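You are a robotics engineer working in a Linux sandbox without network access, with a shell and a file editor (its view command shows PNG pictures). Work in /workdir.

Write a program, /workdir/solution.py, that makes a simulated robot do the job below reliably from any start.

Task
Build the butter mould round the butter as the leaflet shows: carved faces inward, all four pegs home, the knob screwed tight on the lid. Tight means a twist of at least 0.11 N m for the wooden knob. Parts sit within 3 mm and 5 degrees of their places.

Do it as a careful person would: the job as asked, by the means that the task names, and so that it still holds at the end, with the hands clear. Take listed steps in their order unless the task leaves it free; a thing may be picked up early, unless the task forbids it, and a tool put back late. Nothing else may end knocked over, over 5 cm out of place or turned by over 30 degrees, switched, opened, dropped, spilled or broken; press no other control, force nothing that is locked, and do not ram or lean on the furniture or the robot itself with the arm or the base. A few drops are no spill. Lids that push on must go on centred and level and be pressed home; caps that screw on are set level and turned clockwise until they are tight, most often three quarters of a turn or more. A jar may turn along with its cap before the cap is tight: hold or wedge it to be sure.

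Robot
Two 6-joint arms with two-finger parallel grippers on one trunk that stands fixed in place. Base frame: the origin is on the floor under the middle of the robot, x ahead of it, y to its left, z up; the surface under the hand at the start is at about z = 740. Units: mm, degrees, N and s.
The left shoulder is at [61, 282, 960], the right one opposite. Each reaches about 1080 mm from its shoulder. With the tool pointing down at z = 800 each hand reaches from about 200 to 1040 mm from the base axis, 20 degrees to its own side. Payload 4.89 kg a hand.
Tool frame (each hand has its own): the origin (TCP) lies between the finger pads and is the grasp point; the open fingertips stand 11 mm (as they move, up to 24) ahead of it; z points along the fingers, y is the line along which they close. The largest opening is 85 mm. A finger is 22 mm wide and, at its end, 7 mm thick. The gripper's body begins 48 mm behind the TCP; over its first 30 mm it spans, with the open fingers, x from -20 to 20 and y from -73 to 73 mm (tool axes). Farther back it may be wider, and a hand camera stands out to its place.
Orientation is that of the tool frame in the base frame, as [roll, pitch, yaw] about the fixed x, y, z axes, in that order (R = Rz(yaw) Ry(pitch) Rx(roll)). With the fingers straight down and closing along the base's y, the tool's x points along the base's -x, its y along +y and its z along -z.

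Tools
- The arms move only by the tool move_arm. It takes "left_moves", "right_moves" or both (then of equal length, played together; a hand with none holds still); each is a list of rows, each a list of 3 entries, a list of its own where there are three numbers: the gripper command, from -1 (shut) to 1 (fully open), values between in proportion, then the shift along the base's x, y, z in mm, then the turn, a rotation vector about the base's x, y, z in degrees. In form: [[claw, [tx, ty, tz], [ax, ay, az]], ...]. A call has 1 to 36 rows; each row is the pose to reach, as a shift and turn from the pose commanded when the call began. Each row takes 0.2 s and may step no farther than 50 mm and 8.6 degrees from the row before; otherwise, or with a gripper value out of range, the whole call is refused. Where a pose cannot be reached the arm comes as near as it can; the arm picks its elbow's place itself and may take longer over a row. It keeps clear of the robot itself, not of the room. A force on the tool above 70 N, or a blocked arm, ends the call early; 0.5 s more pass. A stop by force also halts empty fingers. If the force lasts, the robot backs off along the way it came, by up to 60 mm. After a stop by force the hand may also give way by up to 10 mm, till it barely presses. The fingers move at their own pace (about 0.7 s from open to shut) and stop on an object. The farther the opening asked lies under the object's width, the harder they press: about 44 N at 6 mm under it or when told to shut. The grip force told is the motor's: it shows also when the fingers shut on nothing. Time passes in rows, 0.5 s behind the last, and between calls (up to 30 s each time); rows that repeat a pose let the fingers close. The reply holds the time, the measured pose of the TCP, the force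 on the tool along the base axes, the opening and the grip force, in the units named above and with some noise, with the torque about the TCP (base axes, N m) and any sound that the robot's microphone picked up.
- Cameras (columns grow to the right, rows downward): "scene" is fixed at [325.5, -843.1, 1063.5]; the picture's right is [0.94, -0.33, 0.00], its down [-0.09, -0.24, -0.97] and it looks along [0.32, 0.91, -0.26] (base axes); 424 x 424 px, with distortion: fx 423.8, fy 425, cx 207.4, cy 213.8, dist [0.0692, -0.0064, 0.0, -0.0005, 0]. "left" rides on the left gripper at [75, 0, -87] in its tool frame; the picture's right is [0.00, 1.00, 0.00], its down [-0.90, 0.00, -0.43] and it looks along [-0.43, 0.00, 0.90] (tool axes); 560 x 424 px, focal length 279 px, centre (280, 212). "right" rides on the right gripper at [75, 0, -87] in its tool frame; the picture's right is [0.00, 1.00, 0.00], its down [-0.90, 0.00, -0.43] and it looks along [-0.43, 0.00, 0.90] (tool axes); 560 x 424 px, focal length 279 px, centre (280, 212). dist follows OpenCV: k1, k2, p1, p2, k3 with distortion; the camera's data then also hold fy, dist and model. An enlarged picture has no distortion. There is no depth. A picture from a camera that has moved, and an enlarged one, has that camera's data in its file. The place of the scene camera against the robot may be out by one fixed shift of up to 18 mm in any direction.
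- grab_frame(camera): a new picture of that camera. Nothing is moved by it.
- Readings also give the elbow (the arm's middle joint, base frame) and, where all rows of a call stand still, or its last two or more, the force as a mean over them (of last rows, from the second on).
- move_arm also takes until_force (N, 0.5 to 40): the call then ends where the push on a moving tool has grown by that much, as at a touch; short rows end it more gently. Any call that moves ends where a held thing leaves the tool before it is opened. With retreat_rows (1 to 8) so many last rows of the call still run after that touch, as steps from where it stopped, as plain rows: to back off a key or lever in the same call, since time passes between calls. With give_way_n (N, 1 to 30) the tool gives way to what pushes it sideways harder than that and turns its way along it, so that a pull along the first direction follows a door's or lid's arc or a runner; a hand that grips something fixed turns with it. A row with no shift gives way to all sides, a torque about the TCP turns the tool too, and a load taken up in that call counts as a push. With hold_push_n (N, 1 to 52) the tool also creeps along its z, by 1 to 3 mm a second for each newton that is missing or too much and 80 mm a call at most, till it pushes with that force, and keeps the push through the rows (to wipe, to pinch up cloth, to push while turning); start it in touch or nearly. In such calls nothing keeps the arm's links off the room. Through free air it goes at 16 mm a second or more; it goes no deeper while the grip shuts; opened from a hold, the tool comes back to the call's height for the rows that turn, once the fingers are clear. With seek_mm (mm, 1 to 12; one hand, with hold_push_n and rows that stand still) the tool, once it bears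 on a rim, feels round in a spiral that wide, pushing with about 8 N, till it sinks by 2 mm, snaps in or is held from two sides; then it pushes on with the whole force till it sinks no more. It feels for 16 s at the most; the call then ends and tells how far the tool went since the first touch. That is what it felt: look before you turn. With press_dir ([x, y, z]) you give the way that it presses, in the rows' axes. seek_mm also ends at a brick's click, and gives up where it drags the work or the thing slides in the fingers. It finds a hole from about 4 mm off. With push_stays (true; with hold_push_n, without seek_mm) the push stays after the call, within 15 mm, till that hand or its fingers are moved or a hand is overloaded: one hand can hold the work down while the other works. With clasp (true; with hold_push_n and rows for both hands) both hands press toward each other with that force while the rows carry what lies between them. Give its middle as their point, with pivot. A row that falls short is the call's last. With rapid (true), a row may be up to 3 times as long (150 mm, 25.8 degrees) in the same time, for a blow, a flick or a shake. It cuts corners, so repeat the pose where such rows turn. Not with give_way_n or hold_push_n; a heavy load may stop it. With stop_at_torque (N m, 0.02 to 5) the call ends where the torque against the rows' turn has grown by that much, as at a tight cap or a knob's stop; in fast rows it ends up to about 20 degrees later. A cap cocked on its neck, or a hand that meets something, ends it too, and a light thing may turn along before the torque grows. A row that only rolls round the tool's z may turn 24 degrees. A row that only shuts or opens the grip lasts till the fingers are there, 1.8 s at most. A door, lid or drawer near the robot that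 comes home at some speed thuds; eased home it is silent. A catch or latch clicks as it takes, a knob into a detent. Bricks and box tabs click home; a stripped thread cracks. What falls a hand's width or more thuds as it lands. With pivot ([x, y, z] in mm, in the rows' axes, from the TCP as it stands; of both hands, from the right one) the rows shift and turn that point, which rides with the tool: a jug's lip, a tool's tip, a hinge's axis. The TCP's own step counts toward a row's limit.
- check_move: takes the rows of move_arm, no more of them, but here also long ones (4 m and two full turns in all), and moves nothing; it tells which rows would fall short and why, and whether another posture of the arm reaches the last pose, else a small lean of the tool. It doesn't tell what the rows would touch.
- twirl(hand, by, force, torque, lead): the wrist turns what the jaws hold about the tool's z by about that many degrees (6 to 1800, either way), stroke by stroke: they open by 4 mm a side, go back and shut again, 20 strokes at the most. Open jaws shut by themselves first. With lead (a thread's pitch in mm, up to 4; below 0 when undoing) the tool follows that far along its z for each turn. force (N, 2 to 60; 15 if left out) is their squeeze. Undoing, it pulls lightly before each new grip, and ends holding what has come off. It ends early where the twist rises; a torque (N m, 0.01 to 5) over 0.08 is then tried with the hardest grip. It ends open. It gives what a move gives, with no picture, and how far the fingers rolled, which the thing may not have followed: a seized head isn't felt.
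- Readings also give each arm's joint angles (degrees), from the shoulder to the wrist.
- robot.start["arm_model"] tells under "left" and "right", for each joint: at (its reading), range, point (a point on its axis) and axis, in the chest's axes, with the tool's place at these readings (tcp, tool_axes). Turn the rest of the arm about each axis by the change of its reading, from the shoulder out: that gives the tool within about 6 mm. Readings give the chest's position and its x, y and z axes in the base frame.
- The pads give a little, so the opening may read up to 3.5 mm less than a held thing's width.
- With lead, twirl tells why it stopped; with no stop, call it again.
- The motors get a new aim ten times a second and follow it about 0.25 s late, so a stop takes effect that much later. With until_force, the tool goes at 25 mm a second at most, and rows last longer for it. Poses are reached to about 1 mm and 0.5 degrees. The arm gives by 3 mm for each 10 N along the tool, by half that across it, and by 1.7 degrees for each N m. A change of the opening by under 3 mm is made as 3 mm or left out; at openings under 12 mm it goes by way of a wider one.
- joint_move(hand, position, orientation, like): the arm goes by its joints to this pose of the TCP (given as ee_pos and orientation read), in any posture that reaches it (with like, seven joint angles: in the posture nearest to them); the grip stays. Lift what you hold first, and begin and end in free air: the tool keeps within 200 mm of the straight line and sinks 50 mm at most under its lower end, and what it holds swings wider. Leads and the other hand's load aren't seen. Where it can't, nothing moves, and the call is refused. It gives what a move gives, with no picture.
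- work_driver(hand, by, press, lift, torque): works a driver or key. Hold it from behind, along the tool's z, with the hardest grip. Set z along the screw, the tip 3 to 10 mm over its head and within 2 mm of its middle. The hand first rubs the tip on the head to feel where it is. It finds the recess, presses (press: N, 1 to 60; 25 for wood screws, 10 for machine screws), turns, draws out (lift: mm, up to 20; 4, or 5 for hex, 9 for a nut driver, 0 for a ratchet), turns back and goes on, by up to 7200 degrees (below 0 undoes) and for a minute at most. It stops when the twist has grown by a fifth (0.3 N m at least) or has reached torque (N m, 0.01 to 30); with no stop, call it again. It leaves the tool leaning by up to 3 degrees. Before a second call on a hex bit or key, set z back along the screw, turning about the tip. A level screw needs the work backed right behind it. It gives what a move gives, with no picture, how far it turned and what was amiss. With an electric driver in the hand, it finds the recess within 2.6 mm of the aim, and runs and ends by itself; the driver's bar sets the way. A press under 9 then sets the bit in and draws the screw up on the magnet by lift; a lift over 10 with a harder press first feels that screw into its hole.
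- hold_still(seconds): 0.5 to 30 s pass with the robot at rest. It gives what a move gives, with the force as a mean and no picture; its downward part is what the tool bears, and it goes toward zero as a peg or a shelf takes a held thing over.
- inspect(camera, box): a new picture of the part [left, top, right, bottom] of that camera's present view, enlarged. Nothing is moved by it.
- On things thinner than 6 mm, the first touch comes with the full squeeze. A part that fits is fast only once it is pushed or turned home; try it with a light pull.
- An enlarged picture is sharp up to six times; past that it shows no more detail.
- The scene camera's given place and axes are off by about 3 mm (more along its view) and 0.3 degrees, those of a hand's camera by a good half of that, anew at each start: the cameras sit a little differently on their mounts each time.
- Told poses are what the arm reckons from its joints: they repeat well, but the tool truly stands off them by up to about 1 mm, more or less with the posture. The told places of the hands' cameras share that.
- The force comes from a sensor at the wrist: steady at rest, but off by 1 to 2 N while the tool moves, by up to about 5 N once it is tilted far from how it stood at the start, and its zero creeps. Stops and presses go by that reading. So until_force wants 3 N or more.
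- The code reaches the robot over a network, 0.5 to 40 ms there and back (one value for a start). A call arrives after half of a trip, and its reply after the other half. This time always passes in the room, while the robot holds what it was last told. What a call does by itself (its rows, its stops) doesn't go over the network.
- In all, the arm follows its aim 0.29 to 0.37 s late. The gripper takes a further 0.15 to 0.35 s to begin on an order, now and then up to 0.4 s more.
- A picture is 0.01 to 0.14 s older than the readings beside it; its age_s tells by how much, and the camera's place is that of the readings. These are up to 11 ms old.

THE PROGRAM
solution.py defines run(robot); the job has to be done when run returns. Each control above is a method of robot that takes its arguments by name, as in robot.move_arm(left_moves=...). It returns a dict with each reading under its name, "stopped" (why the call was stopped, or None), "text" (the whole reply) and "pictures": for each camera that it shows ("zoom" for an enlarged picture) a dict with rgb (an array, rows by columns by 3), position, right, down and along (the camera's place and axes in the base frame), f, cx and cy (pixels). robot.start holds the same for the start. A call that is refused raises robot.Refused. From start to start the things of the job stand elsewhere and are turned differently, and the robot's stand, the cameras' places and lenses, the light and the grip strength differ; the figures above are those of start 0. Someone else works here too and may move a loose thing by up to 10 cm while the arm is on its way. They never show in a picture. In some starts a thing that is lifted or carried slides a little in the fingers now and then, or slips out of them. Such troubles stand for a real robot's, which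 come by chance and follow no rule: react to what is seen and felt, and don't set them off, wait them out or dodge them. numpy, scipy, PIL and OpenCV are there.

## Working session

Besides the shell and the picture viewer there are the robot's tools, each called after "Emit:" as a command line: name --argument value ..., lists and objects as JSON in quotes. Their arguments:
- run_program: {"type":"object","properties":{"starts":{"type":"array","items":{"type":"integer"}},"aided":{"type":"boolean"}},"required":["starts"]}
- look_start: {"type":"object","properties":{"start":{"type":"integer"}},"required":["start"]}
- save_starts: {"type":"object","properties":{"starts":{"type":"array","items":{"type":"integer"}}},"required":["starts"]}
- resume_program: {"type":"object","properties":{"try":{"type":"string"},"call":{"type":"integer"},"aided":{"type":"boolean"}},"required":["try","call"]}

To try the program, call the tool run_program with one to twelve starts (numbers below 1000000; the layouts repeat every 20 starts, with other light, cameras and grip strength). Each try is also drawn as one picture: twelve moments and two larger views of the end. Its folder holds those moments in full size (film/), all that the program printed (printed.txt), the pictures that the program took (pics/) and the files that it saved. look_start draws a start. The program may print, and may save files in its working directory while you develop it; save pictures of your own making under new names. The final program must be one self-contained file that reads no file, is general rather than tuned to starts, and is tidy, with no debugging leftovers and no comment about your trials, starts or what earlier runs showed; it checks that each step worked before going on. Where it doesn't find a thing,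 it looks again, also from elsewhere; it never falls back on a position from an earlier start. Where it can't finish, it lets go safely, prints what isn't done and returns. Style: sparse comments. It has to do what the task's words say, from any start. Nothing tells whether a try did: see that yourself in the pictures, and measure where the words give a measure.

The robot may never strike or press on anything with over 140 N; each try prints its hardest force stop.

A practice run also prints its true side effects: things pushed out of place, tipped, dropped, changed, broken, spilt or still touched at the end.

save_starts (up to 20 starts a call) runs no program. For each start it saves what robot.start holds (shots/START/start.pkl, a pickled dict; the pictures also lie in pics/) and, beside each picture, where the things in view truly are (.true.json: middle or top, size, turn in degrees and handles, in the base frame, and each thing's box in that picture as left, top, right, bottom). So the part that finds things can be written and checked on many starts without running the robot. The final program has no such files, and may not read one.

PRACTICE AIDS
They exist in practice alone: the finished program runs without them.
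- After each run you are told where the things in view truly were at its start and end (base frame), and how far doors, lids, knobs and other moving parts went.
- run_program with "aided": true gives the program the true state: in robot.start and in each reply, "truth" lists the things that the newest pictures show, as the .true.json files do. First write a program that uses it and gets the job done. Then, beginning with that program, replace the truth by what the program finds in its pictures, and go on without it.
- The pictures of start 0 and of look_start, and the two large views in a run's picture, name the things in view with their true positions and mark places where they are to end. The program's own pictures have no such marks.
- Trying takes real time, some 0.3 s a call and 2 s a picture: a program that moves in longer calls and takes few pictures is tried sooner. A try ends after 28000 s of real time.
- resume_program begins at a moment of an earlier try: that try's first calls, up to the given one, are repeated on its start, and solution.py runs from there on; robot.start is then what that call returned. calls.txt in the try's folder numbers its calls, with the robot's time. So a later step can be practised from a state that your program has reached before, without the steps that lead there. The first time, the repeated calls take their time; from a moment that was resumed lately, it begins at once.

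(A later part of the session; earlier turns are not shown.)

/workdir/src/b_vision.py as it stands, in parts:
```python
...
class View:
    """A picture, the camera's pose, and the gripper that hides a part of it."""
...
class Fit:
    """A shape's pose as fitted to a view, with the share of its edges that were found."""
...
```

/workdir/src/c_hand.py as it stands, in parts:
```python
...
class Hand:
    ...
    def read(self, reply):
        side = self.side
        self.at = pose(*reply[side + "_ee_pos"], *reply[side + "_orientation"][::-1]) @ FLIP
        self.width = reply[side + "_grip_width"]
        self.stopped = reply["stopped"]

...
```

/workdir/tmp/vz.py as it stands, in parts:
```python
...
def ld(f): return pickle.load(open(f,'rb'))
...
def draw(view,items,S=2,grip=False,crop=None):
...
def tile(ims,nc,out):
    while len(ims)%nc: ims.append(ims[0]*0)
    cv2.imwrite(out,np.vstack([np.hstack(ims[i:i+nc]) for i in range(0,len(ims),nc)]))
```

```bash
cd /workdir; cat src/d_job.py
```

```text
# ---------------------------------------------------------------- the job

class Kind:
    """A sort of part: how it stands at first and how it is gripped."""

    def __init__(self, name, shape, side, foot, width, tips, yaws, offset=0.0, squeeze=0.0):
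        self.name, self.shape, self.side = name, shape, side
        self.rest = pose(z=TABLE + foot)
        self.width, self.squeeze = width, squeeze
        self.grasps = [pose(yaw=yaw) @ pose(offset, 0, tips + finger_reach(width)) for yaw in yaws]


END_BOARD = Kind("end board", END, "right", 8, 16, 45, (90, -90))
COLD_BUTTER = Kind("butter", BUTTER, "left", 4, 50, 22, (0, 180), squeeze=47)
CARVED_SIDE = Kind("carved side", SIDE, "left", 8, 16, 47, (0, 180), offset=-20)
LOCKING_PEG = Kind("peg", PEG, "right", 7, 11, 60.5, (0, 180))
MOULD_LID = Kind("lid", LID, "right", 0, 54, 12.8, (0, 180))
WOODEN_KNOB = Kind("knob", KNOB, "right", 0, 35.5, 19, range(0, 360, 15))

HALF_TURN = pose(yaw=180)
GOOD = 0.55
THREAD_PITCH = 1.25
KNOB_TORQUE = 0.22


class Load:
    """A held part and its pose in the hand."""

    def __init__(self, kind, grasp, source):
        self.kind, self.source = kind, source
        self.seat = inv(grasp)


class Piece:
    """A part that is on the bed, and its pose in the bed's frame."""

    def __init__(self, shape, at, play):
        self.shape, self.at, self.play = shape, at, play
        self.score = 0.0


class Job:
    def __init__(self, robot):
        self.robot = robot
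        self.hands = {side: Hand(robot, side) for side in ("left", "right")}
        self.bed = None
        self.pieces = {}
        self.leads = {}

    def take_turn(self, side):
        for name, hand in self.hands.items():
            if name != side:
                hand.park()
        return self.hands[side]

    # ---- looking

    def obstacles(self, hand, but=None):
        things = [(piece.shape, self.bed @ piece.at) for piece in self.pieces.values() if piece is not but]
        if hand.load:
            things.append((hand.load.kind.shape, hand.at @ hand.load.seat))
        return things

    @staticmethod
    def lookouts(hand, near=None):
        """Places to search from, nearest first."""
        spots = [(x, y * hand.sign, 1080, 0) for x, y in ((500, 280), (700, 280), (820, 400), (560, 20), (560, 500))]
        spots += [(x, y * hand.sign, 1040, 70 * hand.sign) for y in (420, 160) for x in (450, 620, 780)]
        poses = [pose(*spot) for spot in spots]
        if near is not None:
            poses.insert(0, pose(*near[:2, 3], 1060))
        return poses

    def find_bed(self, hand):
        for lookout in self.lookouts(hand, pose(580, 0) if self.bed is None else self.bed):
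            hand.travel(lookout, None if hand.load else 85)
            view = hand.look()
            held = self.obstacles(hand)[len(self.pieces):]
            for slab in detect(view, SLAB, pose(z=TABLE), lookout[:2, 3], 280, held, limit=4):
                guess = slab.at
                if self.bed is not None and abs(wrap(yaw_of(guess) - yaw_of(self.bed))) > 90:
                    guess = guess @ HALF_TURN
                built = [(piece.shape, guess @ piece.at) for piece in self.pieces.values()]
                found = fit(view, BED, guess, (5, 5, 2, 0, 0, 2), built + held)
                if found.score > GOOD and found.count > 50:
                    self.bed = pose(*found.at[:2, 3], TABLE, yaw_of(found.at))
                    return
        raise Trouble("the marble bed was not found")

    def calibrate_camera(self, hand):
        for _ in range(3):
            if self.bed is None:
                self.find_bed(hand)
            poses = [self.bed @ pose(z=200, yaw=yaw) for yaw in (0, 90, 180, 270)]
            poses = sorted(sorted(poses, key=lambda at: abs(hand.wrist(at)))[:3], key=hand.wrist)
            views, fits = [], []
            hand.travel(poses[0], 85)
            for at in poses:
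                hand.go(at, settle=2)
                views.append(hand.look())
                fits.append(fit(views[-1], BED, self.bed, (7, 7, 4, 0, 0, 2), slack=0.7))
            if min(found.score for found in fits) > GOOD:
                mount, bed, error = calibrate(views, fits)
                if error < 0.6:
                    hand.mount, self.bed = mount, pose(*bed[:2, 3], TABLE, yaw_of(bed))
                    return
            self.bed = None
        raise Trouble("the %s camera could not be calibrated" % hand.side)

    def measure(self, hand, view, names=()):
        """Updates the bed and the named pieces from a view; False if the bed is not where it was."""
        found = fit(view, BED, self.bed, (4, 4, 0, 0, 0, 1.5), self.obstacles(hand))
        if found.score < GOOD - 0.1 or found.count < 25:
            return False
        self.bed = found.at
        for name in names:
            piece = self.pieces[name]
            found = fit(view, piece.shape, self.bed @ piece.at, piece.play, self.obstacles(hand, piece))
            piece.score = found.score
            if found.score > GOOD - 0.1:
                piece.at = inv(self.bed) @ found.at
        return True

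    def review(self, hand, names=None):
        """Measures the mould from above."""
        for _ in range(3):
            hand.travel(hand.easiest([self.bed @ pose(z=215, yaw=yaw) for yaw in (0, 180)]), 85)
            if self.measure(hand, hand.look(), list(self.pieces) if names is None else names):
                return
            self.find_bed(hand)
        raise Trouble("the mould could not be measured")

    def on_mould(self, at):
        local = inv(self.bed) @ at
        return abs(local[0, 3]) < 110 and abs(local[1, 3]) < 90

    # ---- picking

    def candidates(self, hand, kind):
        """Places where such a part seems to be: those seen before, then from a search."""
        leads = self.leads.setdefault(kind, [])
        lookouts = self.lookouts(hand)
        while leads or lookouts:
            if leads:
                yield leads.pop(0)
                continue
            lookout = lookouts.pop(0)
            hand.travel(lookout, 85)
            fits = detect(hand.look(), kind.shape, kind.rest, lookout[:2, 3], 330, self.obstacles(hand),
                          turns=1 if kind.shape is KNOB else 180, limit=8)
            leads += [found.at for found in fits
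                      if found.score > GOOD + 0.05 and found.count > 40 and not self.on_mould(found.at)]
            if kind is CARVED_SIDE:
                leads.sort(key=lambda at: at[0, 3])

    def carved_way(self, hand, at):
        """The side's pose with its carved face toward its -y, or None if no carving shows."""
        for guess in sorted((at, at @ HALF_TURN), key=lambda face: -face[0, 1]):
            hand.travel(guess @ pose(0, -90, 190, 90), 85)
            view = hand.look(carry(guess, SIDE.bounds))
            if fit(view, CARVED_FACE, guess, (4, 3, 2, 0, 0, 2)).score > GOOD - 0.1:
                return guess
        return None

    def fetch(self, hand, kind, goals):
        """Finds and picks up a part, with a grasp that lets the wrist bring it to one of the goals."""
        for at in self.candidates(hand, kind):
            if kind is CARVED_SIDE:
                at = self.carved_way(hand, at)
                if at is None:
                    continue
            grasp = min(kind.grasps, key=lambda g: max(
                abs(hand.wrist(at @ g)), min(abs(hand.wrist(self.bed @ goal @ g)) for goal in goals)))
            at = self.close_in(hand, kind, at, grasp)
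            if at is not None:
                return self.pick(hand, kind, at, grasp)
        raise Trouble("no %s was found" % kind.name)

    def close_in(self, hand, kind, at, grasp):
        """Measures the part from just above it."""
        clearance = kind.shape.bounds[:, 2].max() - grasp[2, 3] + 50
        hand.travel(raised(at @ grasp, clearance), kind.width + 16)
        view = hand.look(carry(at, kind.shape.bounds))
        found = fit(view, kind.shape, at, (7, 7, 0, 0, 0, 0 if kind.shape is KNOB else 6), self.obstacles(hand))
        return found.at if found.score > GOOD else None

    def pick(self, hand, kind, at, grasp):
        target = at @ grasp
        hand.go(raised(target, kind.shape.bounds[:, 2].max() - grasp[2, 3] + 30))
        if hand.feel(target, 6, 5) > 2:
            raise Trouble("the fingers met something beside the %s" % kind.name)
        hand.grip(kind.squeeze)
        if abs(hand.width - kind.width) > 2:
            hand.grip(kind.width + 16)
            raise Trouble("the fingers missed the %s" % kind.name)
        hand.load = Load(kind, inv(at) @ hand.at, at)
        hand.go(raised(hand.aim, 40), 15)
        hand.rise()

    def check_load(self, hand, view):
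        """Measures how the part sits in the fingers."""
        load = hand.load
        if abs(hand.width - load.kind.width) < 2:
            for span in ((4, 0, 4, 0, 5, 0), (15, 0, 15, 0, 25, 0)):
                found = fit(view, load.kind.shape, hand.at @ load.seat, span, frame=hand.at, slack=0.6)
                if found.score > GOOD + 0.1:
                    break
            if found.score > GOOD - 0.1:
                load.seat = inv(hand.at) @ found.at
                return
        raise Trouble("the %s is not in the fingers" % load.kind.name)

    # ---- placing

    def hover(self, hand, goal, height, names=(), turns=(0, 180), focus=None):
        """Holds the part above its goal, measures both, and returns the hand's pose at the goal.

        goal() gives the part's place in the bed's frame from the latest measurements.
        """
        def target():
            return hand.easiest([self.bed @ goal() @ pose(yaw=yaw) @ inv(hand.load.seat) for yaw in turns])

        for _ in range(5):
            before = target()
            hand.travel(raised(before, height))
            view = hand.look(None if focus is None else carry(self.bed @ goal(), focus))
            self.check_load(hand, view)
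            if not self.measure(hand, view, names):
                self.find_bed(hand)
                continue
            change = inv(before) @ target()
            if norm(change[:3, 3]) < 3 and norm(turn_of(change)) < 2:
                return target()
        raise Trouble("the %s does not come to rest over its place" % hand.load.kind.name)

    @staticmethod
    def lower(hand, target, start, force=6.0):
        """Lowers the part onto its seat from start mm above it; True if it got there."""
        hand.go(raised(target, start), 20, settle=1)
        short = hand.feel(raised(target, 4), force, 3)
        if short < 1.5:
            short = hand.feel(raised(target, -2.5), force, 1.2) - 2.5
            return short < 2
        return False

    @staticmethod
    def release(hand):
        hand.grip(hand.load.kind.width + 10)
        hand.load = None
        hand.go(raised(hand.aim, 35), 15)

    def seat(self, hand, goal, height, start, force=6.0, **options):
        """Brings the held part down into its place, measuring again where it sticks on the way."""
        for _ in range(4):
            target = self.hover(hand, goal, height, **options)
            if self.lower(hand, target, start, force):
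                return target
            hand.go(raised(target, height), 15)
        raise Trouble("the %s does not go into its place" % hand.load.kind.name)

    def confirm(self, hand, name, piece, tolerance):
        wanted = piece.at
        self.pieces[name] = piece
        self.review(hand)
        off = inv(wanted) @ piece.at
        if piece.score < GOOD - 0.1 or (np.abs(off[:2, 3]) > tolerance).any() or abs(yaw_of(off)) > 4:
            del self.pieces[name]
            raise Trouble("%s is not in its place" % name)

    def add_end(self, hand, sx):
        place = pose(SLOT_X * sx, 0, MARBLE_TOP)
        if not hand.load:
            self.fetch(hand, END_BOARD, [place, place @ HALF_TURN])
        self.seat(hand, lambda: place, 28, 16)
        self.release(hand)
        self.confirm(hand, "end %+d" % sx, Piece(END, place, (1.5, 8, 0, 0, 0, 2)), (2, 5))

    def add_butter(self, hand):
        place = pose(z=BASE_TOP)
        if not hand.load:
            self.fetch(hand, COLD_BUTTER, [place, place @ HALF_TURN])
        self.seat(hand, lambda: place, 80, 70, force=5)
        self.release(hand)
        self.confirm(hand, "butter", Piece(BUTTER, place, (5, 5, 0, 0, 0, 4)), (2.5, 2))

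    def ends(self):
        return [self.pieces["end %+d" % sx].at for sx in (1, -1)]

    def add_side(self, hand, sy):
        def place(y):
            x = np.clip(np.mean([end[0, 3] for end in self.ends()]), -0.5, 0.5)
            return pose(x, sy * y, MARBLE_TOP, 0 if sy > 0 else 180)

        def clear_of_tenons():
            return place(max(sy * end[1, 3] for end in self.ends()) + TENON_TIP + 12)

        if not hand.load:
            self.fetch(hand, CARVED_SIDE, [clear_of_tenons()])
        self.seat(hand, clear_of_tenons, 80, 60, force=4, names=("end +1", "end -1"), turns=(0,))
        threaded = place(max(sy * end[1, 3] for end in self.ends()) + 58)
        shift = (self.bed @ threaded - self.bed @ clear_of_tenons())[:3, 3]
        hand.feel(pose(*shift[:2], hand.at[2, 3] - hand.aim[2, 3] + 0.2) @ hand.aim, 6, 3)
        self.release(hand)
        self.confirm(hand, "side %+d" % sy, Piece(SIDE, threaded, (3, 8, 0, 0, 0, 3)), (2, 8))

    def push_side(self, hand, sy):
        """Pushes a side home with the fingertips, level with the base so that it does not tip."""
        piece = self.pieces["side %+d" % sy]
        lean, opening = 13.0, 45.0

        def fingertips(y, z):
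            frame = self.bed @ pose(0, sy * (y + 8 + 10.6), z + 1.7, roll=-sy * lean)
            return hand.easiest([frame @ pose(z=finger_reach(opening), yaw=yaw) for yaw in (90, -90)])

        start = sy * piece.at[1, 3] + 7
        hand.travel(fingertips(start, MARBLE_TOP + 80), opening)
        hand.feel(fingertips(start, MARBLE_TOP + 5), 6, 5)
        if hand.feel(fingertips(start, MARBLE_TOP - 2.5), 4, 1.2) > 5:
            raise Trouble("the fingers met something beside the side")
        level = MARBLE_TOP + (hand.at - fingertips(start, MARBLE_TOP))[2, 3] + 1.8
        hand.go(fingertips(start, level))
        hand.feel(fingertips(SIDE_Y + 3, level), 8, 3)
        hand.feel(fingertips(SIDE_Y - 1.5, level), 5, 1)
        hand.go(fingertips(start, level + 5), 15)
        piece.at = pose(piece.at[0, 3], sy * SIDE_Y, MARBLE_TOP, 0 if sy > 0 else 180)
        self.review(hand)

    def slack(self, sy):
        """How far the side stands out from home, or hides the holes, at its worse end."""
        side = self.pieces["side %+d" % sy].at
        faces = sorted(carry(side, [(x, 8, 0) for x in both(SLOT_X)]), key=lambda point: -point[0])
        return max(sy * face[1] - SIDE_Y - 8 - min(0, sy * end[1, 3]) for face, end in zip(faces, self.ends()))

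    def close_sides(self, hand):
        for _ in range(6):
            worst = max((1, -1), key=lambda sy: self.slack(sy) - 0.01 * sy * self.ends()[0][1, 3])
            if self.slack(worst) < 1.4:
                return
            self.push_side(hand, max((1, -1), key=lambda sy: sy * self.pieces["side %+d" % sy].at[1, 3]))
        if max(self.slack(1), self.slack(-1)) > 2.5:
            raise Trouble("the sides do not close")

    def add_peg(self, hand, sx, sy):
        end, side = "end %+d" % sx, "side %+d" % sy

        def hole():
            x, y, _ = carry(self.pieces[end].at, (0, sy * HOLE_Y, 0))
            face = sy * carry(self.pieces[side].at, (sy * x, 8, 0))[1]
            y = np.clip((face + sy * y + 6) / 2, sy * y - 0.5, sy * y + 1.5)
            return pose(x, sy * y, MARBLE_TOP + TENON_TOP - SHANK)

        if not hand.load:
            self.fetch(hand, LOCKING_PEG, [hole(), hole() @ HALF_TURN])
        self.seat(hand, hole, 65, 60, force=14, names=(end, side))
        self.release(hand)
        self.confirm(hand, "peg %+d %+d" % (sx, sy), Piece(PEG, hole(), (3, 3, 0, 0, 0, 4)), (2.5, 2.5))

    def add_lid(self, hand):
        walls = ("end +1", "end -1", "side +1", "side -1")

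        def opening():
            sides = [self.pieces[name].at for name in walls[2:]]
            return pose(np.mean([end[0, 3] for end in self.ends()]), np.mean([side[1, 3] for side in sides]),
                        BASE_TOP + 55.3, np.mean([wrap(yaw_of(side), 180) for side in sides]))

        if not hand.load:
            self.fetch(hand, MOULD_LID, [opening(), opening() @ HALF_TURN])
        self.seat(hand, opening, 45, 15, names=walls)
        self.release(hand)
        self.confirm(hand, "lid", Piece(LID, opening(), (3, 3, 0, 0, 0, 3)), (2.5, 2.5))

    def add_knob(self, hand):
        def stud():
            return self.pieces["lid"].at @ pose(z=29.8)

        if not hand.load:
            self.fetch(hand, WOODEN_KNOB, [stud(), stud() @ HALF_TURN])
        seat = hand.load.seat
        hand.load.seat = seat @ pose(yaw=-yaw_of(seat))
        self.seat(hand, stud, 40, 9, force=5, names=("lid",))
        start, hand.load = hand.at, None
        for _ in range(8):
            reply = self.robot.twirl(hand=hand.side, by=720, force=15, torque=KNOB_TORQUE, lead=THREAD_PITCH)
            hand.read(reply)
            hand.aim, hand.opening = hand.at, hand.width
            if "rose to the torque" in reply["text"]:
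                break
            hand.go(raised(start, hand.at[2, 3] - start[2, 3]), settle=1)
        else:
            raise Trouble("the knob does not tighten")
        hand.go(raised(hand.aim, 35), 15)
        self.confirm(hand, "knob", Piece(KNOB, self.pieces["lid"].at @ pose(z=22.3), (3, 3, 0, 0, 0, 0)), (2.5, 2.5))

    # ---- the whole

    def attempt(self, step, hand, *where):
        for tries_left in range(3, -1, -1):
            try:
                return step(hand, *where)
            except Trouble as trouble:
                if not tries_left:
                    raise
                print("Trying again:", trouble)
                if hand.load and "not in the fingers" in str(trouble) or hand.load and hand.width < hand.load.kind.width - 2:
                    hand.load = None
                hand.rise()

    def build(self):
        left = self.take_turn("left")
        self.calibrate_camera(left)
        right = self.take_turn("right")
        self.calibrate_camera(right)
        for sx in (1, -1):
            self.attempt(self.add_end, right, sx)
        self.take_turn("left")
        self.attempt(self.add_butter, left)
        for sy in (1, -1):
            self.attempt(self.add_side, left, sy)
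            self.attempt(self.push_side, left, sy)
        self.attempt(self.close_sides, left)
        self.take_turn("right")
        for sx, sy in ((1, 1), (-1, -1), (1, -1), (-1, 1)):
            self.attempt(self.add_peg, right, sx, sy)
        self.attempt(self.add_lid, right)
        self.attempt(self.add_knob, right)
        right.park()


def run(robot):
    job = Job(robot)
    try:
        job.build()
        print("The mould is built.")
    except (Trouble, robot.Refused) as trouble:
        print("Not finished:", trouble)
```

```bash
cd /workdir; cut -c1-260 runs/012_start0/printed.txt | head -120
```

```text
  view 1 t=0 call 0 left at [ 558.8  290.8 1078.    -0.1    0. ] w 85.2 f 279
  view 2 t=0 call 0 right at [ 617.6 -328.5 1043.1    0.     0. ] w 85.2 f 279
> calibrate_camera left t=2 call 1 real 7
> find_bed left t=2 call 1 real 7
  view 3 t=5 call 3 left at [ 579.1    0.1 1059.8   -0.1    0. ] w 85.2 f 279
    detect SLAB 0.94/134@652,61
    fit BED    0.81/502 d [ 0.3 -0.2 -1.1  0.   0.   0.1] err [ 0.3 -0.3 -1.1] yaw -0.6 tilt 0
  view 4 t=14 call 7 left at [ 653.5   62.   940.2 -112.4    0. ] w 85.2 f 279
    fit BED    0.87/434 d [-1.  -0.9 -2.  -0.1  0.1  0. ] err [ 0.8 -1.5 -2. ] yaw -0.6 tilt 0
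  view 5 t=18 call 9 left at [653.4  61.9 940.2 -22.6   0. ] w 85.2 f 279
    fit BED    0.84/486 d [ 0.4 -0.3 -1.4  0.1 -0.1 -0. ] err [ 0.8 -0.1 -1.4] yaw -0.6 tilt 0
  view 6 t=22 call 11 left at [653.3  61.8 940.1  67.3   0.1] w 85.2 f 279
    fit BED    0.87/434 d [-0.2  1.2 -2.1 -0.1 -0.1 -0. ] err [-0.9 -0.  -2.1] yaw -0.6 tilt 0
    calib [-0.8  0.3 -1.8] [-0.01, -0.05, -0.01] [653.   61.2 740.   67.4   0. ] rms 0.23
> calibrate_camera right t=26 call 13 real 74
  view 7 t=32 call 17 right at [653.2  61.7 940.2 -22.6   0.2] w 85.2 f 279
    fit BED    0.87/486 d [ 0.1  2.  -0.1  0.6 -0.   0.2] err [-1.7  0.  -0.1] yaw -0.5 tilt 0
  view 8 t=36 call 19 right at [652.8  60.9 940.   67.5   0.1] w 85.2 f 279
    fit BED    0.90/434 d [-0.2  0.  -0.4 -0.1  0.2  0.2] err [-0.1 -0.9 -0.4] yaw -0.4 tilt 0
  view 9 t=40 call 21 right at [652.8  61.1 940.  157.2   0.1] w 85.2 f 279
    fit BED    0.89/486 d [ 1.3 -0.5 -0.4 -0.5  0.   0.3] err [ 0.8  0.2 -0.4] yaw -0.4 tilt 0
    calib [ 0.5  0.2 -0.1] [-0.18, 0.03, 0.0] [652.6  62.1 740.   67.6   0. ] rms 0.24
> add_end right 1 t=40 call 21 real 112
> fetch right t=40 call 21 real 112
  view 10 t=47 call 24 right at [ 499.8 -279.9 1079.9    0.3    0.2] w 85.2 f 279
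    detect END 0.89/283@588,-231 0.89/281@535,-211 0.49/280@657,-257 0.47/272@661,-236 0.25/292@585,-71
  view 11 t=53 call 27 right at [ 588.  -231.3  872.9   68.8    0.2] w 31.6 f 416
    fit END    0.83/180 d [ 0.7  0.6  0.   0.   0.  -0. ] err [0.1 0.4 0.5] yaw -0.0 tilt 0
    feel short 0.5  off [ 0.5 -0.1 -0.2] F [0.1, -0.3, 0.3] call 29
  view 12 t=65 call 35 right at [678.9 124.7 859.3 -22.6   0.3] w 16.0 f 279
    fit END    0.77/122 d [-0.3 -0.5  1.  -0.1 -0.4  0. ] err [-1.1  0.8  0.9] yaw 0.6 tilt 1
    fit BED    0.79/391 d [-0.7 -0.3  0.   0.   0.  -0. ] err [-0.4 -0.6  0. ] yaw -0.4 tilt 0
    feel short 0.3  off [ 0.1  0.3 -0.2] F [-0.1, -0.2, -0.3] call 37
    feel short 4.0 STOP off [0.  0.5 4. ] F [-0.2, -0.7, 0.7] call 38
> review right t=73 call 40 real 215
  view 13 t=78 call 44 right at [653.   61.  954.9  67.4   0.3] w 85.2 f 279
    fit BED    0.89/377 d [0.7 0.2 0.  0.  0.  0. ] err [-0.3  0.1  0. ] yaw -0.4 tilt 0
    fit END    0.79/278 d [ 0.5 -0.7  0.   0.   0.   0. ] err [ 0.5  1.2 -0.5] yaw 0.6 tilt 0
    end +1 [68.5 -0.7  0. ]
> add_end right -1 t=78 call 44 real 231
> fetch right t=78 call 44 real 231
  view 14 t=84 call 48 right at [ 535.9 -211.2  872.6   68.9    0.1] w 31.6 f 415
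    fit END    0.84/178 d [ 0.4  0.5  0.   0.   0.  -0. ] err [ 0.  -0.6  0.5] yaw -0.1 tilt 0
    feel short 0.3  off [-0.   0.3  0.1] F [-0.3, 0.1, 0.3] call 50
  view 15 t=96 call 56 right at [626.9  -1.  858.5 -22.5   0.2] w 16.0 f 279
    fit END    0.81/122 d [-0.2 -0.   1.2  0.  -0.1 -0. ] err [-0.4  0.2  1.2] yaw 0.5 tilt 0
    fit BED    0.83/319 d [ 0.7 -0.2  0.   0.   0.   0.2] err [0.1 0.7 0. ] yaw -0.3 tilt 0
    feel short 5.7 STOP off [ 0.  -0.4  5.7] F [-0.2, -0.9, -0.9] call 58
  view 16 t=102 call 61 right at [627.9  -0.3 857.9 -22.5   0.2] w 16.0 f 279
    fit END    0.79/128 d [-0.5 -0.1 -0.5  0.1 -0.7  0. ] err [-0.6  0.9  1.2] yaw 0.5 tilt 0
    fit BED    0.81/322 d [-0.1  0.2  0.   0.   0.  -0.1] err [-0.2  0.7  0. ] yaw -0.3 tilt 0
    feel short 5.1 STOP off [-0.1 -0.3  5.1] F [0.3, -0.7, -1.2] call 63
  view 17 t=108 call 66 right at [627.9  -0.7 858.6 -22.5   0.9] w 16.0 f 279
    fit END    0.80/128 d [ 0.5 -0.1 -0.6  0.  -0.  -0. ] err [-0.5  0.4  0.3] yaw 0.5 tilt 1
    fit BED    0.83/321 d [-0.1 -0.1  0.   0.   0.  -0. ] err [-0.1  0.6  0. ] yaw -0.3 tilt 0
    feel short 0.4  off [-0.3  0.2 -0. ] F [-0.7, -2.6, 0.4] call 68
    feel short 3.6 STOP off [-0.4 -0.2  3.6] F [-0.6, -0.9, 1.1] call 69
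> review right t=115 call 71 real 349
  view 18 t=121 call 75 right at [653.5  62.6 955.4  67.6   0.3] w 85.2 f 279
    fit BED    0.91/375 d [-0.3 -0.   0.   0.   0.  -0.1] err [-0.2  0.2  0. ] yaw -0.4 tilt 0
    fit END    0.83/278 d [-0.1  0.   0.   0.   0.  -0.1] err [ 0.5  1.2 -0.5] yaw 0.5 tilt 0
    fit END    0.91/180 d [0.1 0.2 0.  0.  0.  0. ] err [-0.3 -0.4 -0.5] yaw -0.4 tilt 0
    end +1 [68.4 -0.7 -0.1] end -1 [-67.9   0.2   0. ]
> add_butter left t=127 call 77 real 377
> fetch left t=127 call 77 real 377
  view 19 t=129 call 79 left at [ 499.9  279.3 1079.9    0.1    0.2] w 85.2 f 279
    detect BUTTER 0.92/111@537,342 0.65/111@526,319 0.52/111@543,354
  view 20 t=135 call 82 left at [537.7 342.8 849.5  64.8   0.2] w 66.4 f 486
    fit BUTTER 0.61/104 d [ 1.2  0.6  0.   0.   0.  -0.1] err [0.4 0.8 0.5] yaw -0.4 tilt 0
    feel short 0.3  off [-0.2  0.2 -0. ] F [-0.1, 0.3, 0.4] call 84
    !! call 85 t 140.3 move_arm ['stopped in row 1 (left hand): the held thing left the tool; the commanded pose is now the measured one'] 50.0 85.2
    !! call 86 t 141.8 move_arm ['stopped in row 3 (left hand): the held thing left the tool; the commanded pose is now the measured one'] 47.6 85.2
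Trying again: the left arm was stopped: stopped in row 3 (left hand): the held thing left the tool; the commanded pose is now the measured one
> add_butter left t=143 call 87 real 424
> fetch left t=143 call 87 real 424
  view 21 t=147 call 90 left at [526.8 319.7 849.   64.8   0.1] w 66.0 f 484
    fit BUTTER 0.48/105 d [ 1.3 -3.2  0.   0.   0.   0.2] err [ -7.7 -22.4   0.5] yaw -0.2 tilt 0
  view 22 t=151 call 93 left at [ 500.4  280.  1080.1    0.     0.1] w 85.2 f 279
    detect BUTTER 0.72/112@541,339 0.58/111@525,320
  view 23 t=157 call 96 left at [541.3 339.1 848.8  66.    0.1] w 66.0 f 484
    fit BUTTER 0.48/104 d [ 1.   1.7  0.   0.   0.  -1.3] err [ 2.3 -1.   0.5] yaw -0.2 tilt 0
  view 24 t=162 call 99 left at [ 700.   279.6 1079.5   -0.     0.2] w 85.2 f 279
    detect BUTTER 0.67/77@558,348 0.61/76@557,332 0.45/81@574,337 0.31/73@572,310 0.03/58@648,-43
  view 25 t=167 call 102 left at [558.4 348.4 849.1  67.    0.1] w 66.0 f 486
    fit BUTTER 0.22/98 d [-2.8  0.8  0.   0.   0.  -2.2] err [18.3  3.9  0.5] yaw -0.2 tilt 0
  view 26 t=171 call 106 left at [557.1 332.6 849.2  65.    0.1] w 66.0 f 486
    fit BUTTER 0.35/101 d [-1.   6.   0.   0.   0.  -0.3] err [13.3 -7.7  0.5] yaw -0.2 tilt 0
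  view 27 t=176 call 109 left at [ 819.7  400.1 1078.9    0.3    0.2] w 85.2 f 279
    detect BUTTER 0.31/35@1085,205 0.21/36@1074,209 0.19/88@1026,236 0.19/113@1044,505 0.15/96@937,221 0.13/59@1049,224 0.04/53@695,102
  view 28 t=181 call 111 left at [ 560.1   19.4 1080.    -0.     0.1] w 85.2 f 279
    detect BUTTER 0.71/94@541,341 0.52/107@530,318 0.40/114@522,303
  view 29 t=186 call 114 left at [541.5 341.  849.4  64.    0.2] w 66.0 f 486
    fit BUTTER 0.47/102 d [-1.   1.   0.   0.   0.   0.6] err [ 2.2 -1.1  0.5] yaw -0.2 tilt 0
  view 30 t=191 call 117 left at [ 559.7  500.3 1079.8    0.1    0.2] w 85.2 f 279
    detect BUTTER 0.73/112@537,340 0.57/113@552,361 0.40/113@524,347
  view 31 t=197 call 120 left at [537.3 339.7 849.6  68.8   0.1] w 66.0 f 486
    fit BUTTER 0.48/105 d [ 1.4 -2.3  0.   0.   0.  -3.8] err [ 2.1 -1.3  0.5] yaw -0.2 tilt 0
  view 32 t=200 call 123 left at [ 450.7  420.1 1040.1   70.     0.2] w 85.2 f 279
    detect BUTTER 0.86/111@541,339 0.54/112@533,321
  view 33 t=205 call 126 left at [541.2 339.5 849.   65.1   0.1] w 66.0 f 486
    fit BUTTER 0.48/104 d [ 0.8  1.2  0.   0.   0.  -0.3] err [ 2.4 -1.3  0.5] yaw -0.2 tilt 0
  view 34 t=209 call 129 left at [ 620.   420.2 1040.1   69.8    0.1] w 85.2 f 279
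    detect BUTTER 0.74/59@539,340 0.64/79@563,346 0.60/76@540,354 0.31/85@497,337
  view 35 t=213 call 132 left at [539.8 340.7 848.8  65.1   0.1] w 66.4 f 483
    fit BUTTER 0.49/104 d [ 0.4 -0.2  0.   0.   0.   0. ] err [ 2.3 -1.4  0.5] yaw -0.1 tilt 0
  view 36 t=217 call 136 left at [563.5 346.7 849.1  64.6   0.1] w 66.4 f 486
    fit BUTTER 0.23/99 d [-1.6  6.2  0.   0.   0.   0.1] err [19.6  5.6  0.5] yaw -0.2 tilt 0
  view 37 t=221 call 140 left at [541.  354.1 849.3  64.6   0.1] w 66.4 f 486
    fit BUTTER 0.36/98 d [-3.5 -5.1  0.   0.   0.  -0.1] err [5.8 6.7 0.5] yaw -0.2 tilt 0
  view 38 t=225 call 143 left at [ 780.1  420.1 1040.    70.1    0.2] w 85.2 f 279
    detect BUTTER 0.55/70@582,357 0.41/78@549,371 0.30/97@566,404 0.25/81@598,355
  view 39 t=230 call 145 left at [ 450.5  160.4 1039.9   70.1    0.2] w 85.2 f 279
    detect BUTTER 0.63/112@540,341 0.42/112@529,326 0.32/114@510,296 0.31/114@524,292
  view 40 t=235 call 148 left at [540.6 341.1 849.2  64.8   0.1] w 66.4 f 484
    fit BUTTER 0.47/102 d [-0.6  0.4  0.   0.   0.  -0.1] err [ 2.4 -1.3  0.5] yaw -0.2 tilt 0
  view 41 t=239 call 151 left at [ 620.5  159.7 1039.8   69.9    0.3] w 85.2 f 279
    detect BUTTER 0.77/94@538,342 0.48/100@529,321 0.38/113@577,313 0.28/103@518,296
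  view 42 t=244 call 154 left at [538.5 343.  849.3  68.3   0.1] w 66.4 f 486
    fit BUTTER 0.48/101 d [-1.3 -2.7  0.   0.   0.  -3.2] err [ 2.4 -1.3  0.5] yaw 0.3 tilt 0
  view 43 t=248 call 157 left at [ 780.3  159.9 1039.7   69.8    0.1] w 85.2 f 279
```

```bash
cd /workdir; sed -n 60,100p runs/012_start0/calls.txt | cut -c1-220; cat tmp/vz.py; ls runs/012_start0 | head -30
```

```text
60 101.9 s move_arm
61 101.9 s grab_frame
62 103.5 s move_arm
63 105.0 s move_arm
64 106.2 s move_arm
65 107.5 s move_arm
66 107.5 s grab_frame
67 109.1 s move_arm
68 110.8 s move_arm
69 112.8 s move_arm
70 114.1 s move_arm
71 115.4 s move_arm
72 116.8 s move_arm
73 119.8 s move_arm
74 121.2 s move_arm
75 121.2 s grab_frame
76 122.8 s move_arm
77 126.7 s move_arm
78 128.9 s move_arm
79 128.9 s grab_frame
80 133.0 s move_arm
81 134.7 s move_arm
82 134.7 s inspect
83 135.9 s move_arm
84 138.4 s move_arm
85 140.3 s move_arm
86 141.8 s move_arm
87 143.3 s move_arm
88 144.9 s move_arm
89 146.6 s move_arm
90 146.6 s inspect
91 148.2 s move_arm
92 151.1 s move_arm
93 151.1 s grab_frame
94 155.5 s move_arm
95 157.2 s move_arm
96 157.2 s inspect
97 158.8 s move_arm
98 161.8 s move_arm
99 161.8 s grab_frame
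100 165.4 s move_arm
import sys,pickle,json,time,glob
for f in ('a_geometry','b_vision'): exec(open(f'/workdir/src/{f}.py').read())
np.set_printoptions(precision=2,suppress=True,linewidth=200)
def ld(f): return pickle.load(open(f,'rb'))
def handpose(r,h):
    return pose(*r[h+'_ee_pos'],*r[h+'_orientation'][::-1])@FLIP
def oldview(f,mount=np.eye(4)):
    p=ld(f);H=np.eye(4);H[:3,:3]=p['R'];H[:3,3]=p['tcp'];return View(p,mount,H@FLIP,p['w']),p
def draw(view,items,S=2,grip=False,crop=None):
    im=cv2.resize(view.rgb.astype('u1')[...,::-1],None,fx=S,fy=S,interpolation=cv2.INTER_CUBIC)
    for shape,f in items:
        if f.matches is None: continue
        P,n,q,w=f.matches;px=view.project(carry(f.at,P))
        for a,ww in zip(px,w): cv2.circle(im,tuple(np.round((a*S-.5)*16).astype(int)),12,(0,255,0) if ww>.3 else (255,0,255),-1,cv2.LINE_AA,4)
    if grip:
        for pts in gripper_solids(grip):
            px=view.project(carry(view.hand,pts))*S;cv2.polylines(im,[cv2.convexHull(np.clip(px,-5000,5000).astype('i4'))],True,(0,0,255))
    return im
def tile(ims,nc,out):
    while len(ims)%nc: ims.append(ims[0]*0)
    cv2.imwrite(out,np.vstack([np.hstack(ims[i:i+nc]) for i in range(0,len(ims),nc)]))
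calls.txt
film
film.png
pics
printed.txt
solution.py
v001.pkl
v002.pkl
v003.pkl
v004.pkl
v005.pkl
v006.pkl
v007.pkl
v008.pkl
v009.pkl
v010.pkl
v011.pkl
v012.pkl
v013.pkl
v014.pkl
v015.pkl
v016.pkl
v017.pkl
v018.pkl
v019.pkl
v020.pkl
v021.pkl
v022.pkl
v023.pkl
v024.pkl
```

```bash
cd /workdir; cat > tmp/show.py <<'EOF'
import sys
exec(open('/workdir/tmp/vz.py').read())
def vload(run,n):
    d=ld(glob.glob(f'/workdir/runs/{run:03d}_*/v{n:03d}.pkl')[0])
    return View(d['pic'],d['mount'],d['hand'],d['width']),d
def overlay(run,n,S=1.5,dots=True):
    v,d=vload(run,n)
    items=[(None,Fit(f['at'],f['score'],f['matches'])) for f in d['fits']] if dots else []
    im=draw(v,items,S)
    cv2.putText(im,f'{run}:{n}',(5,20),0,.6,(0,0,255),2)
    return im
def pad(ims):
    H=max(i.shape[0] for i in ims);W=max(i.shape[1] for i in ims)
    return [cv2.copyMakeBorder(i,0,H-i.shape[0],0,W-i.shape[1],0) for i in ims]
if __name__=='__main__':
    a=sys.argv[1:]
    run=int(a[0]);S=float(a[1]);nc=int(a[2])
    ims=[overlay(run,abs(int(n)),S,int(n)>0) for n in a[3:]]
    tile(pad(ims),nc,'/workdir/tmp/o.png')
EOF
python3 tmp/show.py 12 1.5 2 -20 20 -23 23; python3 -c "
import pickle
d=pickle.load(open('runs/012_start0/v020.pkl','rb'))
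for t in d['truth']: print(t)
d=pickle.load(open('runs/012_start0/v023.pkl','rb'))
for t in d['truth']: print(t)
"
```

```text
{'name': 'marble bed', 'centre': [653.0, 62.0, 756.0], 'size': [230.0, 184.0, 32.0], 'yaw': 68.0, 'tilt': 0, 'foot_top_z': [740.0, 772.0]}
{'name': 'end board', 'centre': [627.0, 0.0, 800.0], 'size': [16.0, 142.0, 75.0], 'yaw': -112.0, 'tilt': 0, 'foot_top_z': [762.0, 837.0]}
{'name': 'carved side', 'centre': [724.0, 331.0, 785.0], 'size': [196.0, 16.0, 75.0], 'yaw': -99.0, 'tilt': 0, 'foot_top_z': [748.0, 823.0]}
{'name': 'end board', 'centre': [679.0, 124.0, 800.0], 'size': [16.0, 142.0, 75.0], 'yaw': -113.0, 'tilt': 0, 'foot_top_z': [762.0, 837.0]}
{'name': 'carved side', 'centre': [780.0, 322.0, 785.0], 'size': [196.0, 16.0, 75.0], 'yaw': -99.0, 'tilt': 0, 'foot_top_z': [748.0, 823.0]}
{'name': 'locking peg', 'centre': [713.0, -171.0, 785.0], 'size': [22.0, 11.0, 77.0], 'yaw': -91.0, 'tilt': 0, 'foot_top_z': [747.0, 824.0]}
{'name': 'locking peg', 'centre': [712.0, -219.0, 785.0], 'size': [22.0, 11.0, 77.0], 'yaw': -91.0, 'tilt': 0, 'foot_top_z': [747.0, 824.0]}
{'name': 'locking peg', 'centre': [711.0, -267.0, 785.0], 'size': [22.0, 11.0, 77.0], 'yaw': -91.0, 'tilt': 0, 'foot_top_z': [747.0, 824.0]}
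{'name': 'locking peg', 'centre': [710.0, -315.0, 785.0], 'size': [22.0, 11.0, 77.0], 'yaw': -91.0, 'tilt': 0, 'foot_top_z': [747.0, 824.0]}
{'name': 'cold butter', 'centre': [537.0, 343.0, 771.0], 'size': [113.0, 51.0, 55.0], 'yaw': -115.0, 'tilt': 0, 'foot_top_z': [744.0, 799.0]}
{'name': 'mould lid', 'centre': [452.0, -344.0, 757.0], 'size': [118.0, 54.0, 34.0], 'yaw': -17.0, 'tilt': 0, 'foot_top_z': [740.0, 774.0]}
{'name': 'wooden knob', 'centre': [843.0, -272.0, 759.0], 'size': [36.0, 35.0, 38.0], 'yaw': -132.0, 'tilt': 0, 'foot_top_z': [740.0, 778.0]}
{'name': 'blue dish', 'centre': [537.0, 343.0, 746.0], 'size': [160.0, 95.0, 12.0], 'yaw': -115.0, 'tilt': 0, 'foot_top_z': [740.0, 752.0]}
{'name': 'long draining stand', 'centre': [752.0, 326.0, 750.0], 'size': [170.0, 96.0, 20.0], 'yaw': -99.0, 'tilt': 0, 'foot_top_z': [740.0, 760.0]}
{'name': 'marble bed', 'centre': [653.0, 62.0, 756.0], 'size': [230.0, 184.0, 32.0], 'yaw': 68.0, 'tilt': 0, 'foot_top_z': [740.0, 772.0]}
{'name': 'end board', 'centre': [627.0, 0.0, 800.0], 'size': [16.0, 142.0, 75.0], 'yaw': -112.0, 'tilt': 0, 'foot_top_z': [762.0, 837.0]}
{'name': 'carved side', 'centre': [724.0, 331.0, 785.0], 'size': [196.0, 16.0, 75.0], 'yaw': -99.0, 'tilt': 0, 'foot_top_z': [748.0, 823.0]}
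{'name': 'end board', 'centre': [679.0, 124.0, 800.0], 'size': [16.0, 142.0, 75.0], 'yaw': -113.0, 'tilt': 0, 'foot_top_z': [762.0, 837.0]}
{'name': 'carved side', 'centre': [780.0, 322.0, 785.0], 'size': [196.0, 16.0, 75.0], 'yaw': -99.0, 'tilt': 0, 'foot_top_z': [748.0, 823.0]}
{'name': 'locking peg', 'centre': [713.0, -171.0, 785.0], 'size': [22.0, 11.0, 77.0], 'yaw': -91.0, 'tilt': 0, 'foot_top_z': [747.0, 824.0]}
{'name': 'locking peg', 'centre': [712.0, -219.0, 785.0], 'size': [22.0, 11.0, 77.0], 'yaw': -91.0, 'tilt': 0, 'foot_top_z': [747.0, 824.0]}
{'name': 'locking peg', 'centre': [711.0, -267.0, 785.0], 'size': [22.0, 11.0, 77.0], 'yaw': -91.0, 'tilt': 0, 'foot_top_z': [747.0, 824.0]}
{'name': 'locking peg', 'centre': [710.0, -315.0, 785.0], 'size': [22.0, 11.0, 77.0], 'yaw': -91.0, 'tilt': 0, 'foot_top_z': [747.0, 824.0]}
{'name': 'cold butter', 'centre': [538.0, 342.0, 771.0], 'size': [113.0, 51.0, 55.0], 'yaw': -115.0, 'tilt': 0, 'foot_top_z': [744.0, 799.0]}
{'name': 'mould lid', 'centre': [452.0, -344.0, 757.0], 'size': [118.0, 54.0, 34.0], 'yaw': -17.0, 'tilt': 0, 'foot_top_z': [740.0, 774.0]}
{'name': 'wooden knob', 'centre': [843.0, -272.0, 759.0], 'size': [36.0, 35.0, 38.0], 'yaw': -132.0, 'tilt': 0, 'foot_top_z': [740.0, 778.0]}
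{'name': 'blue dish', 'centre': [537.0, 343.0, 746.0], 'size': [160.0, 95.0, 12.0], 'yaw': -115.0, 'tilt': 0, 'foot_top_z': [740.0, 752.0]}
{'name': 'long draining stand', 'centre': [752.0, 326.0, 750.0], 'size': [170.0, 96.0, 20.0], 'yaw': -99.0, 'tilt': 0, 'foot_top_z': [740.0, 760.0]}
```

View /workdir/tmp/o.png

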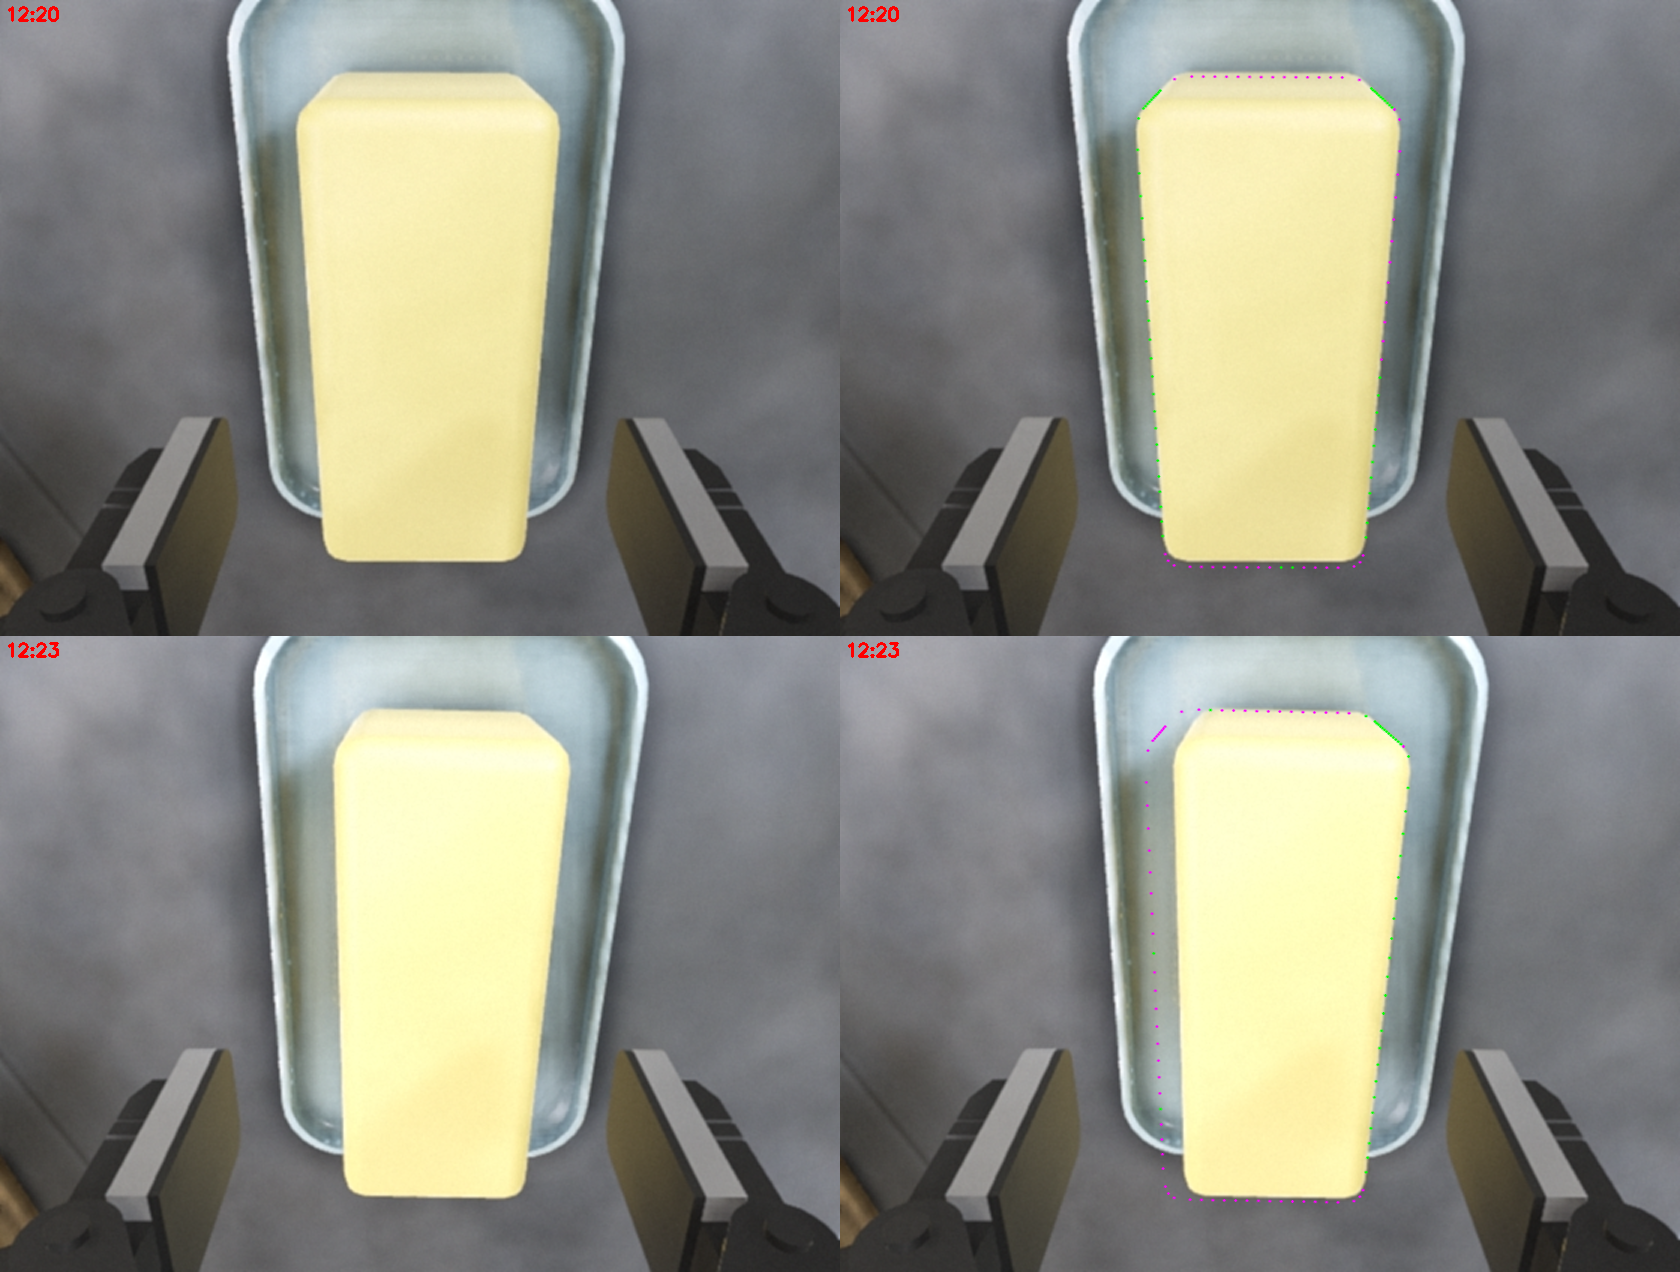

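```bash
cd /workdir; cat > solution.py <<'EOF'
def run(robot):
    def mv(o, dz=0, n=1):
        r = robot.move_arm(left_moves=[[o/42.5-1, [0,0,dz*(k+1)/n],[0,0,0]] for k in range(n)] )
        print('  open', o, 'dz', dz, 'w', r['left_grip_width'], 'ff', r['left_finger_force'], 'F', r['left_force'], 'z', r['left_ee_pos'], r['stopped'])
        return r
    for o in (52, 51, 50.5, 50, 49.5, 49, 48.5, 48, 47.5):
        print(o)
        mv(o)
        r = robot.hold_still(seconds=0.6); print('  hold', r['left_grip_width'], r['left_finger_force'], r['left_force'])
        mv(o, 10, 2)
        r = robot.hold_still(seconds=0.6); print('  hold', r['left_grip_width'], r['left_finger_force'], r['left_force'], r['left_wrist_torque'])
        mv(o, -10, 3)
        mv(60)
EOF
```

```text
(no output)
```

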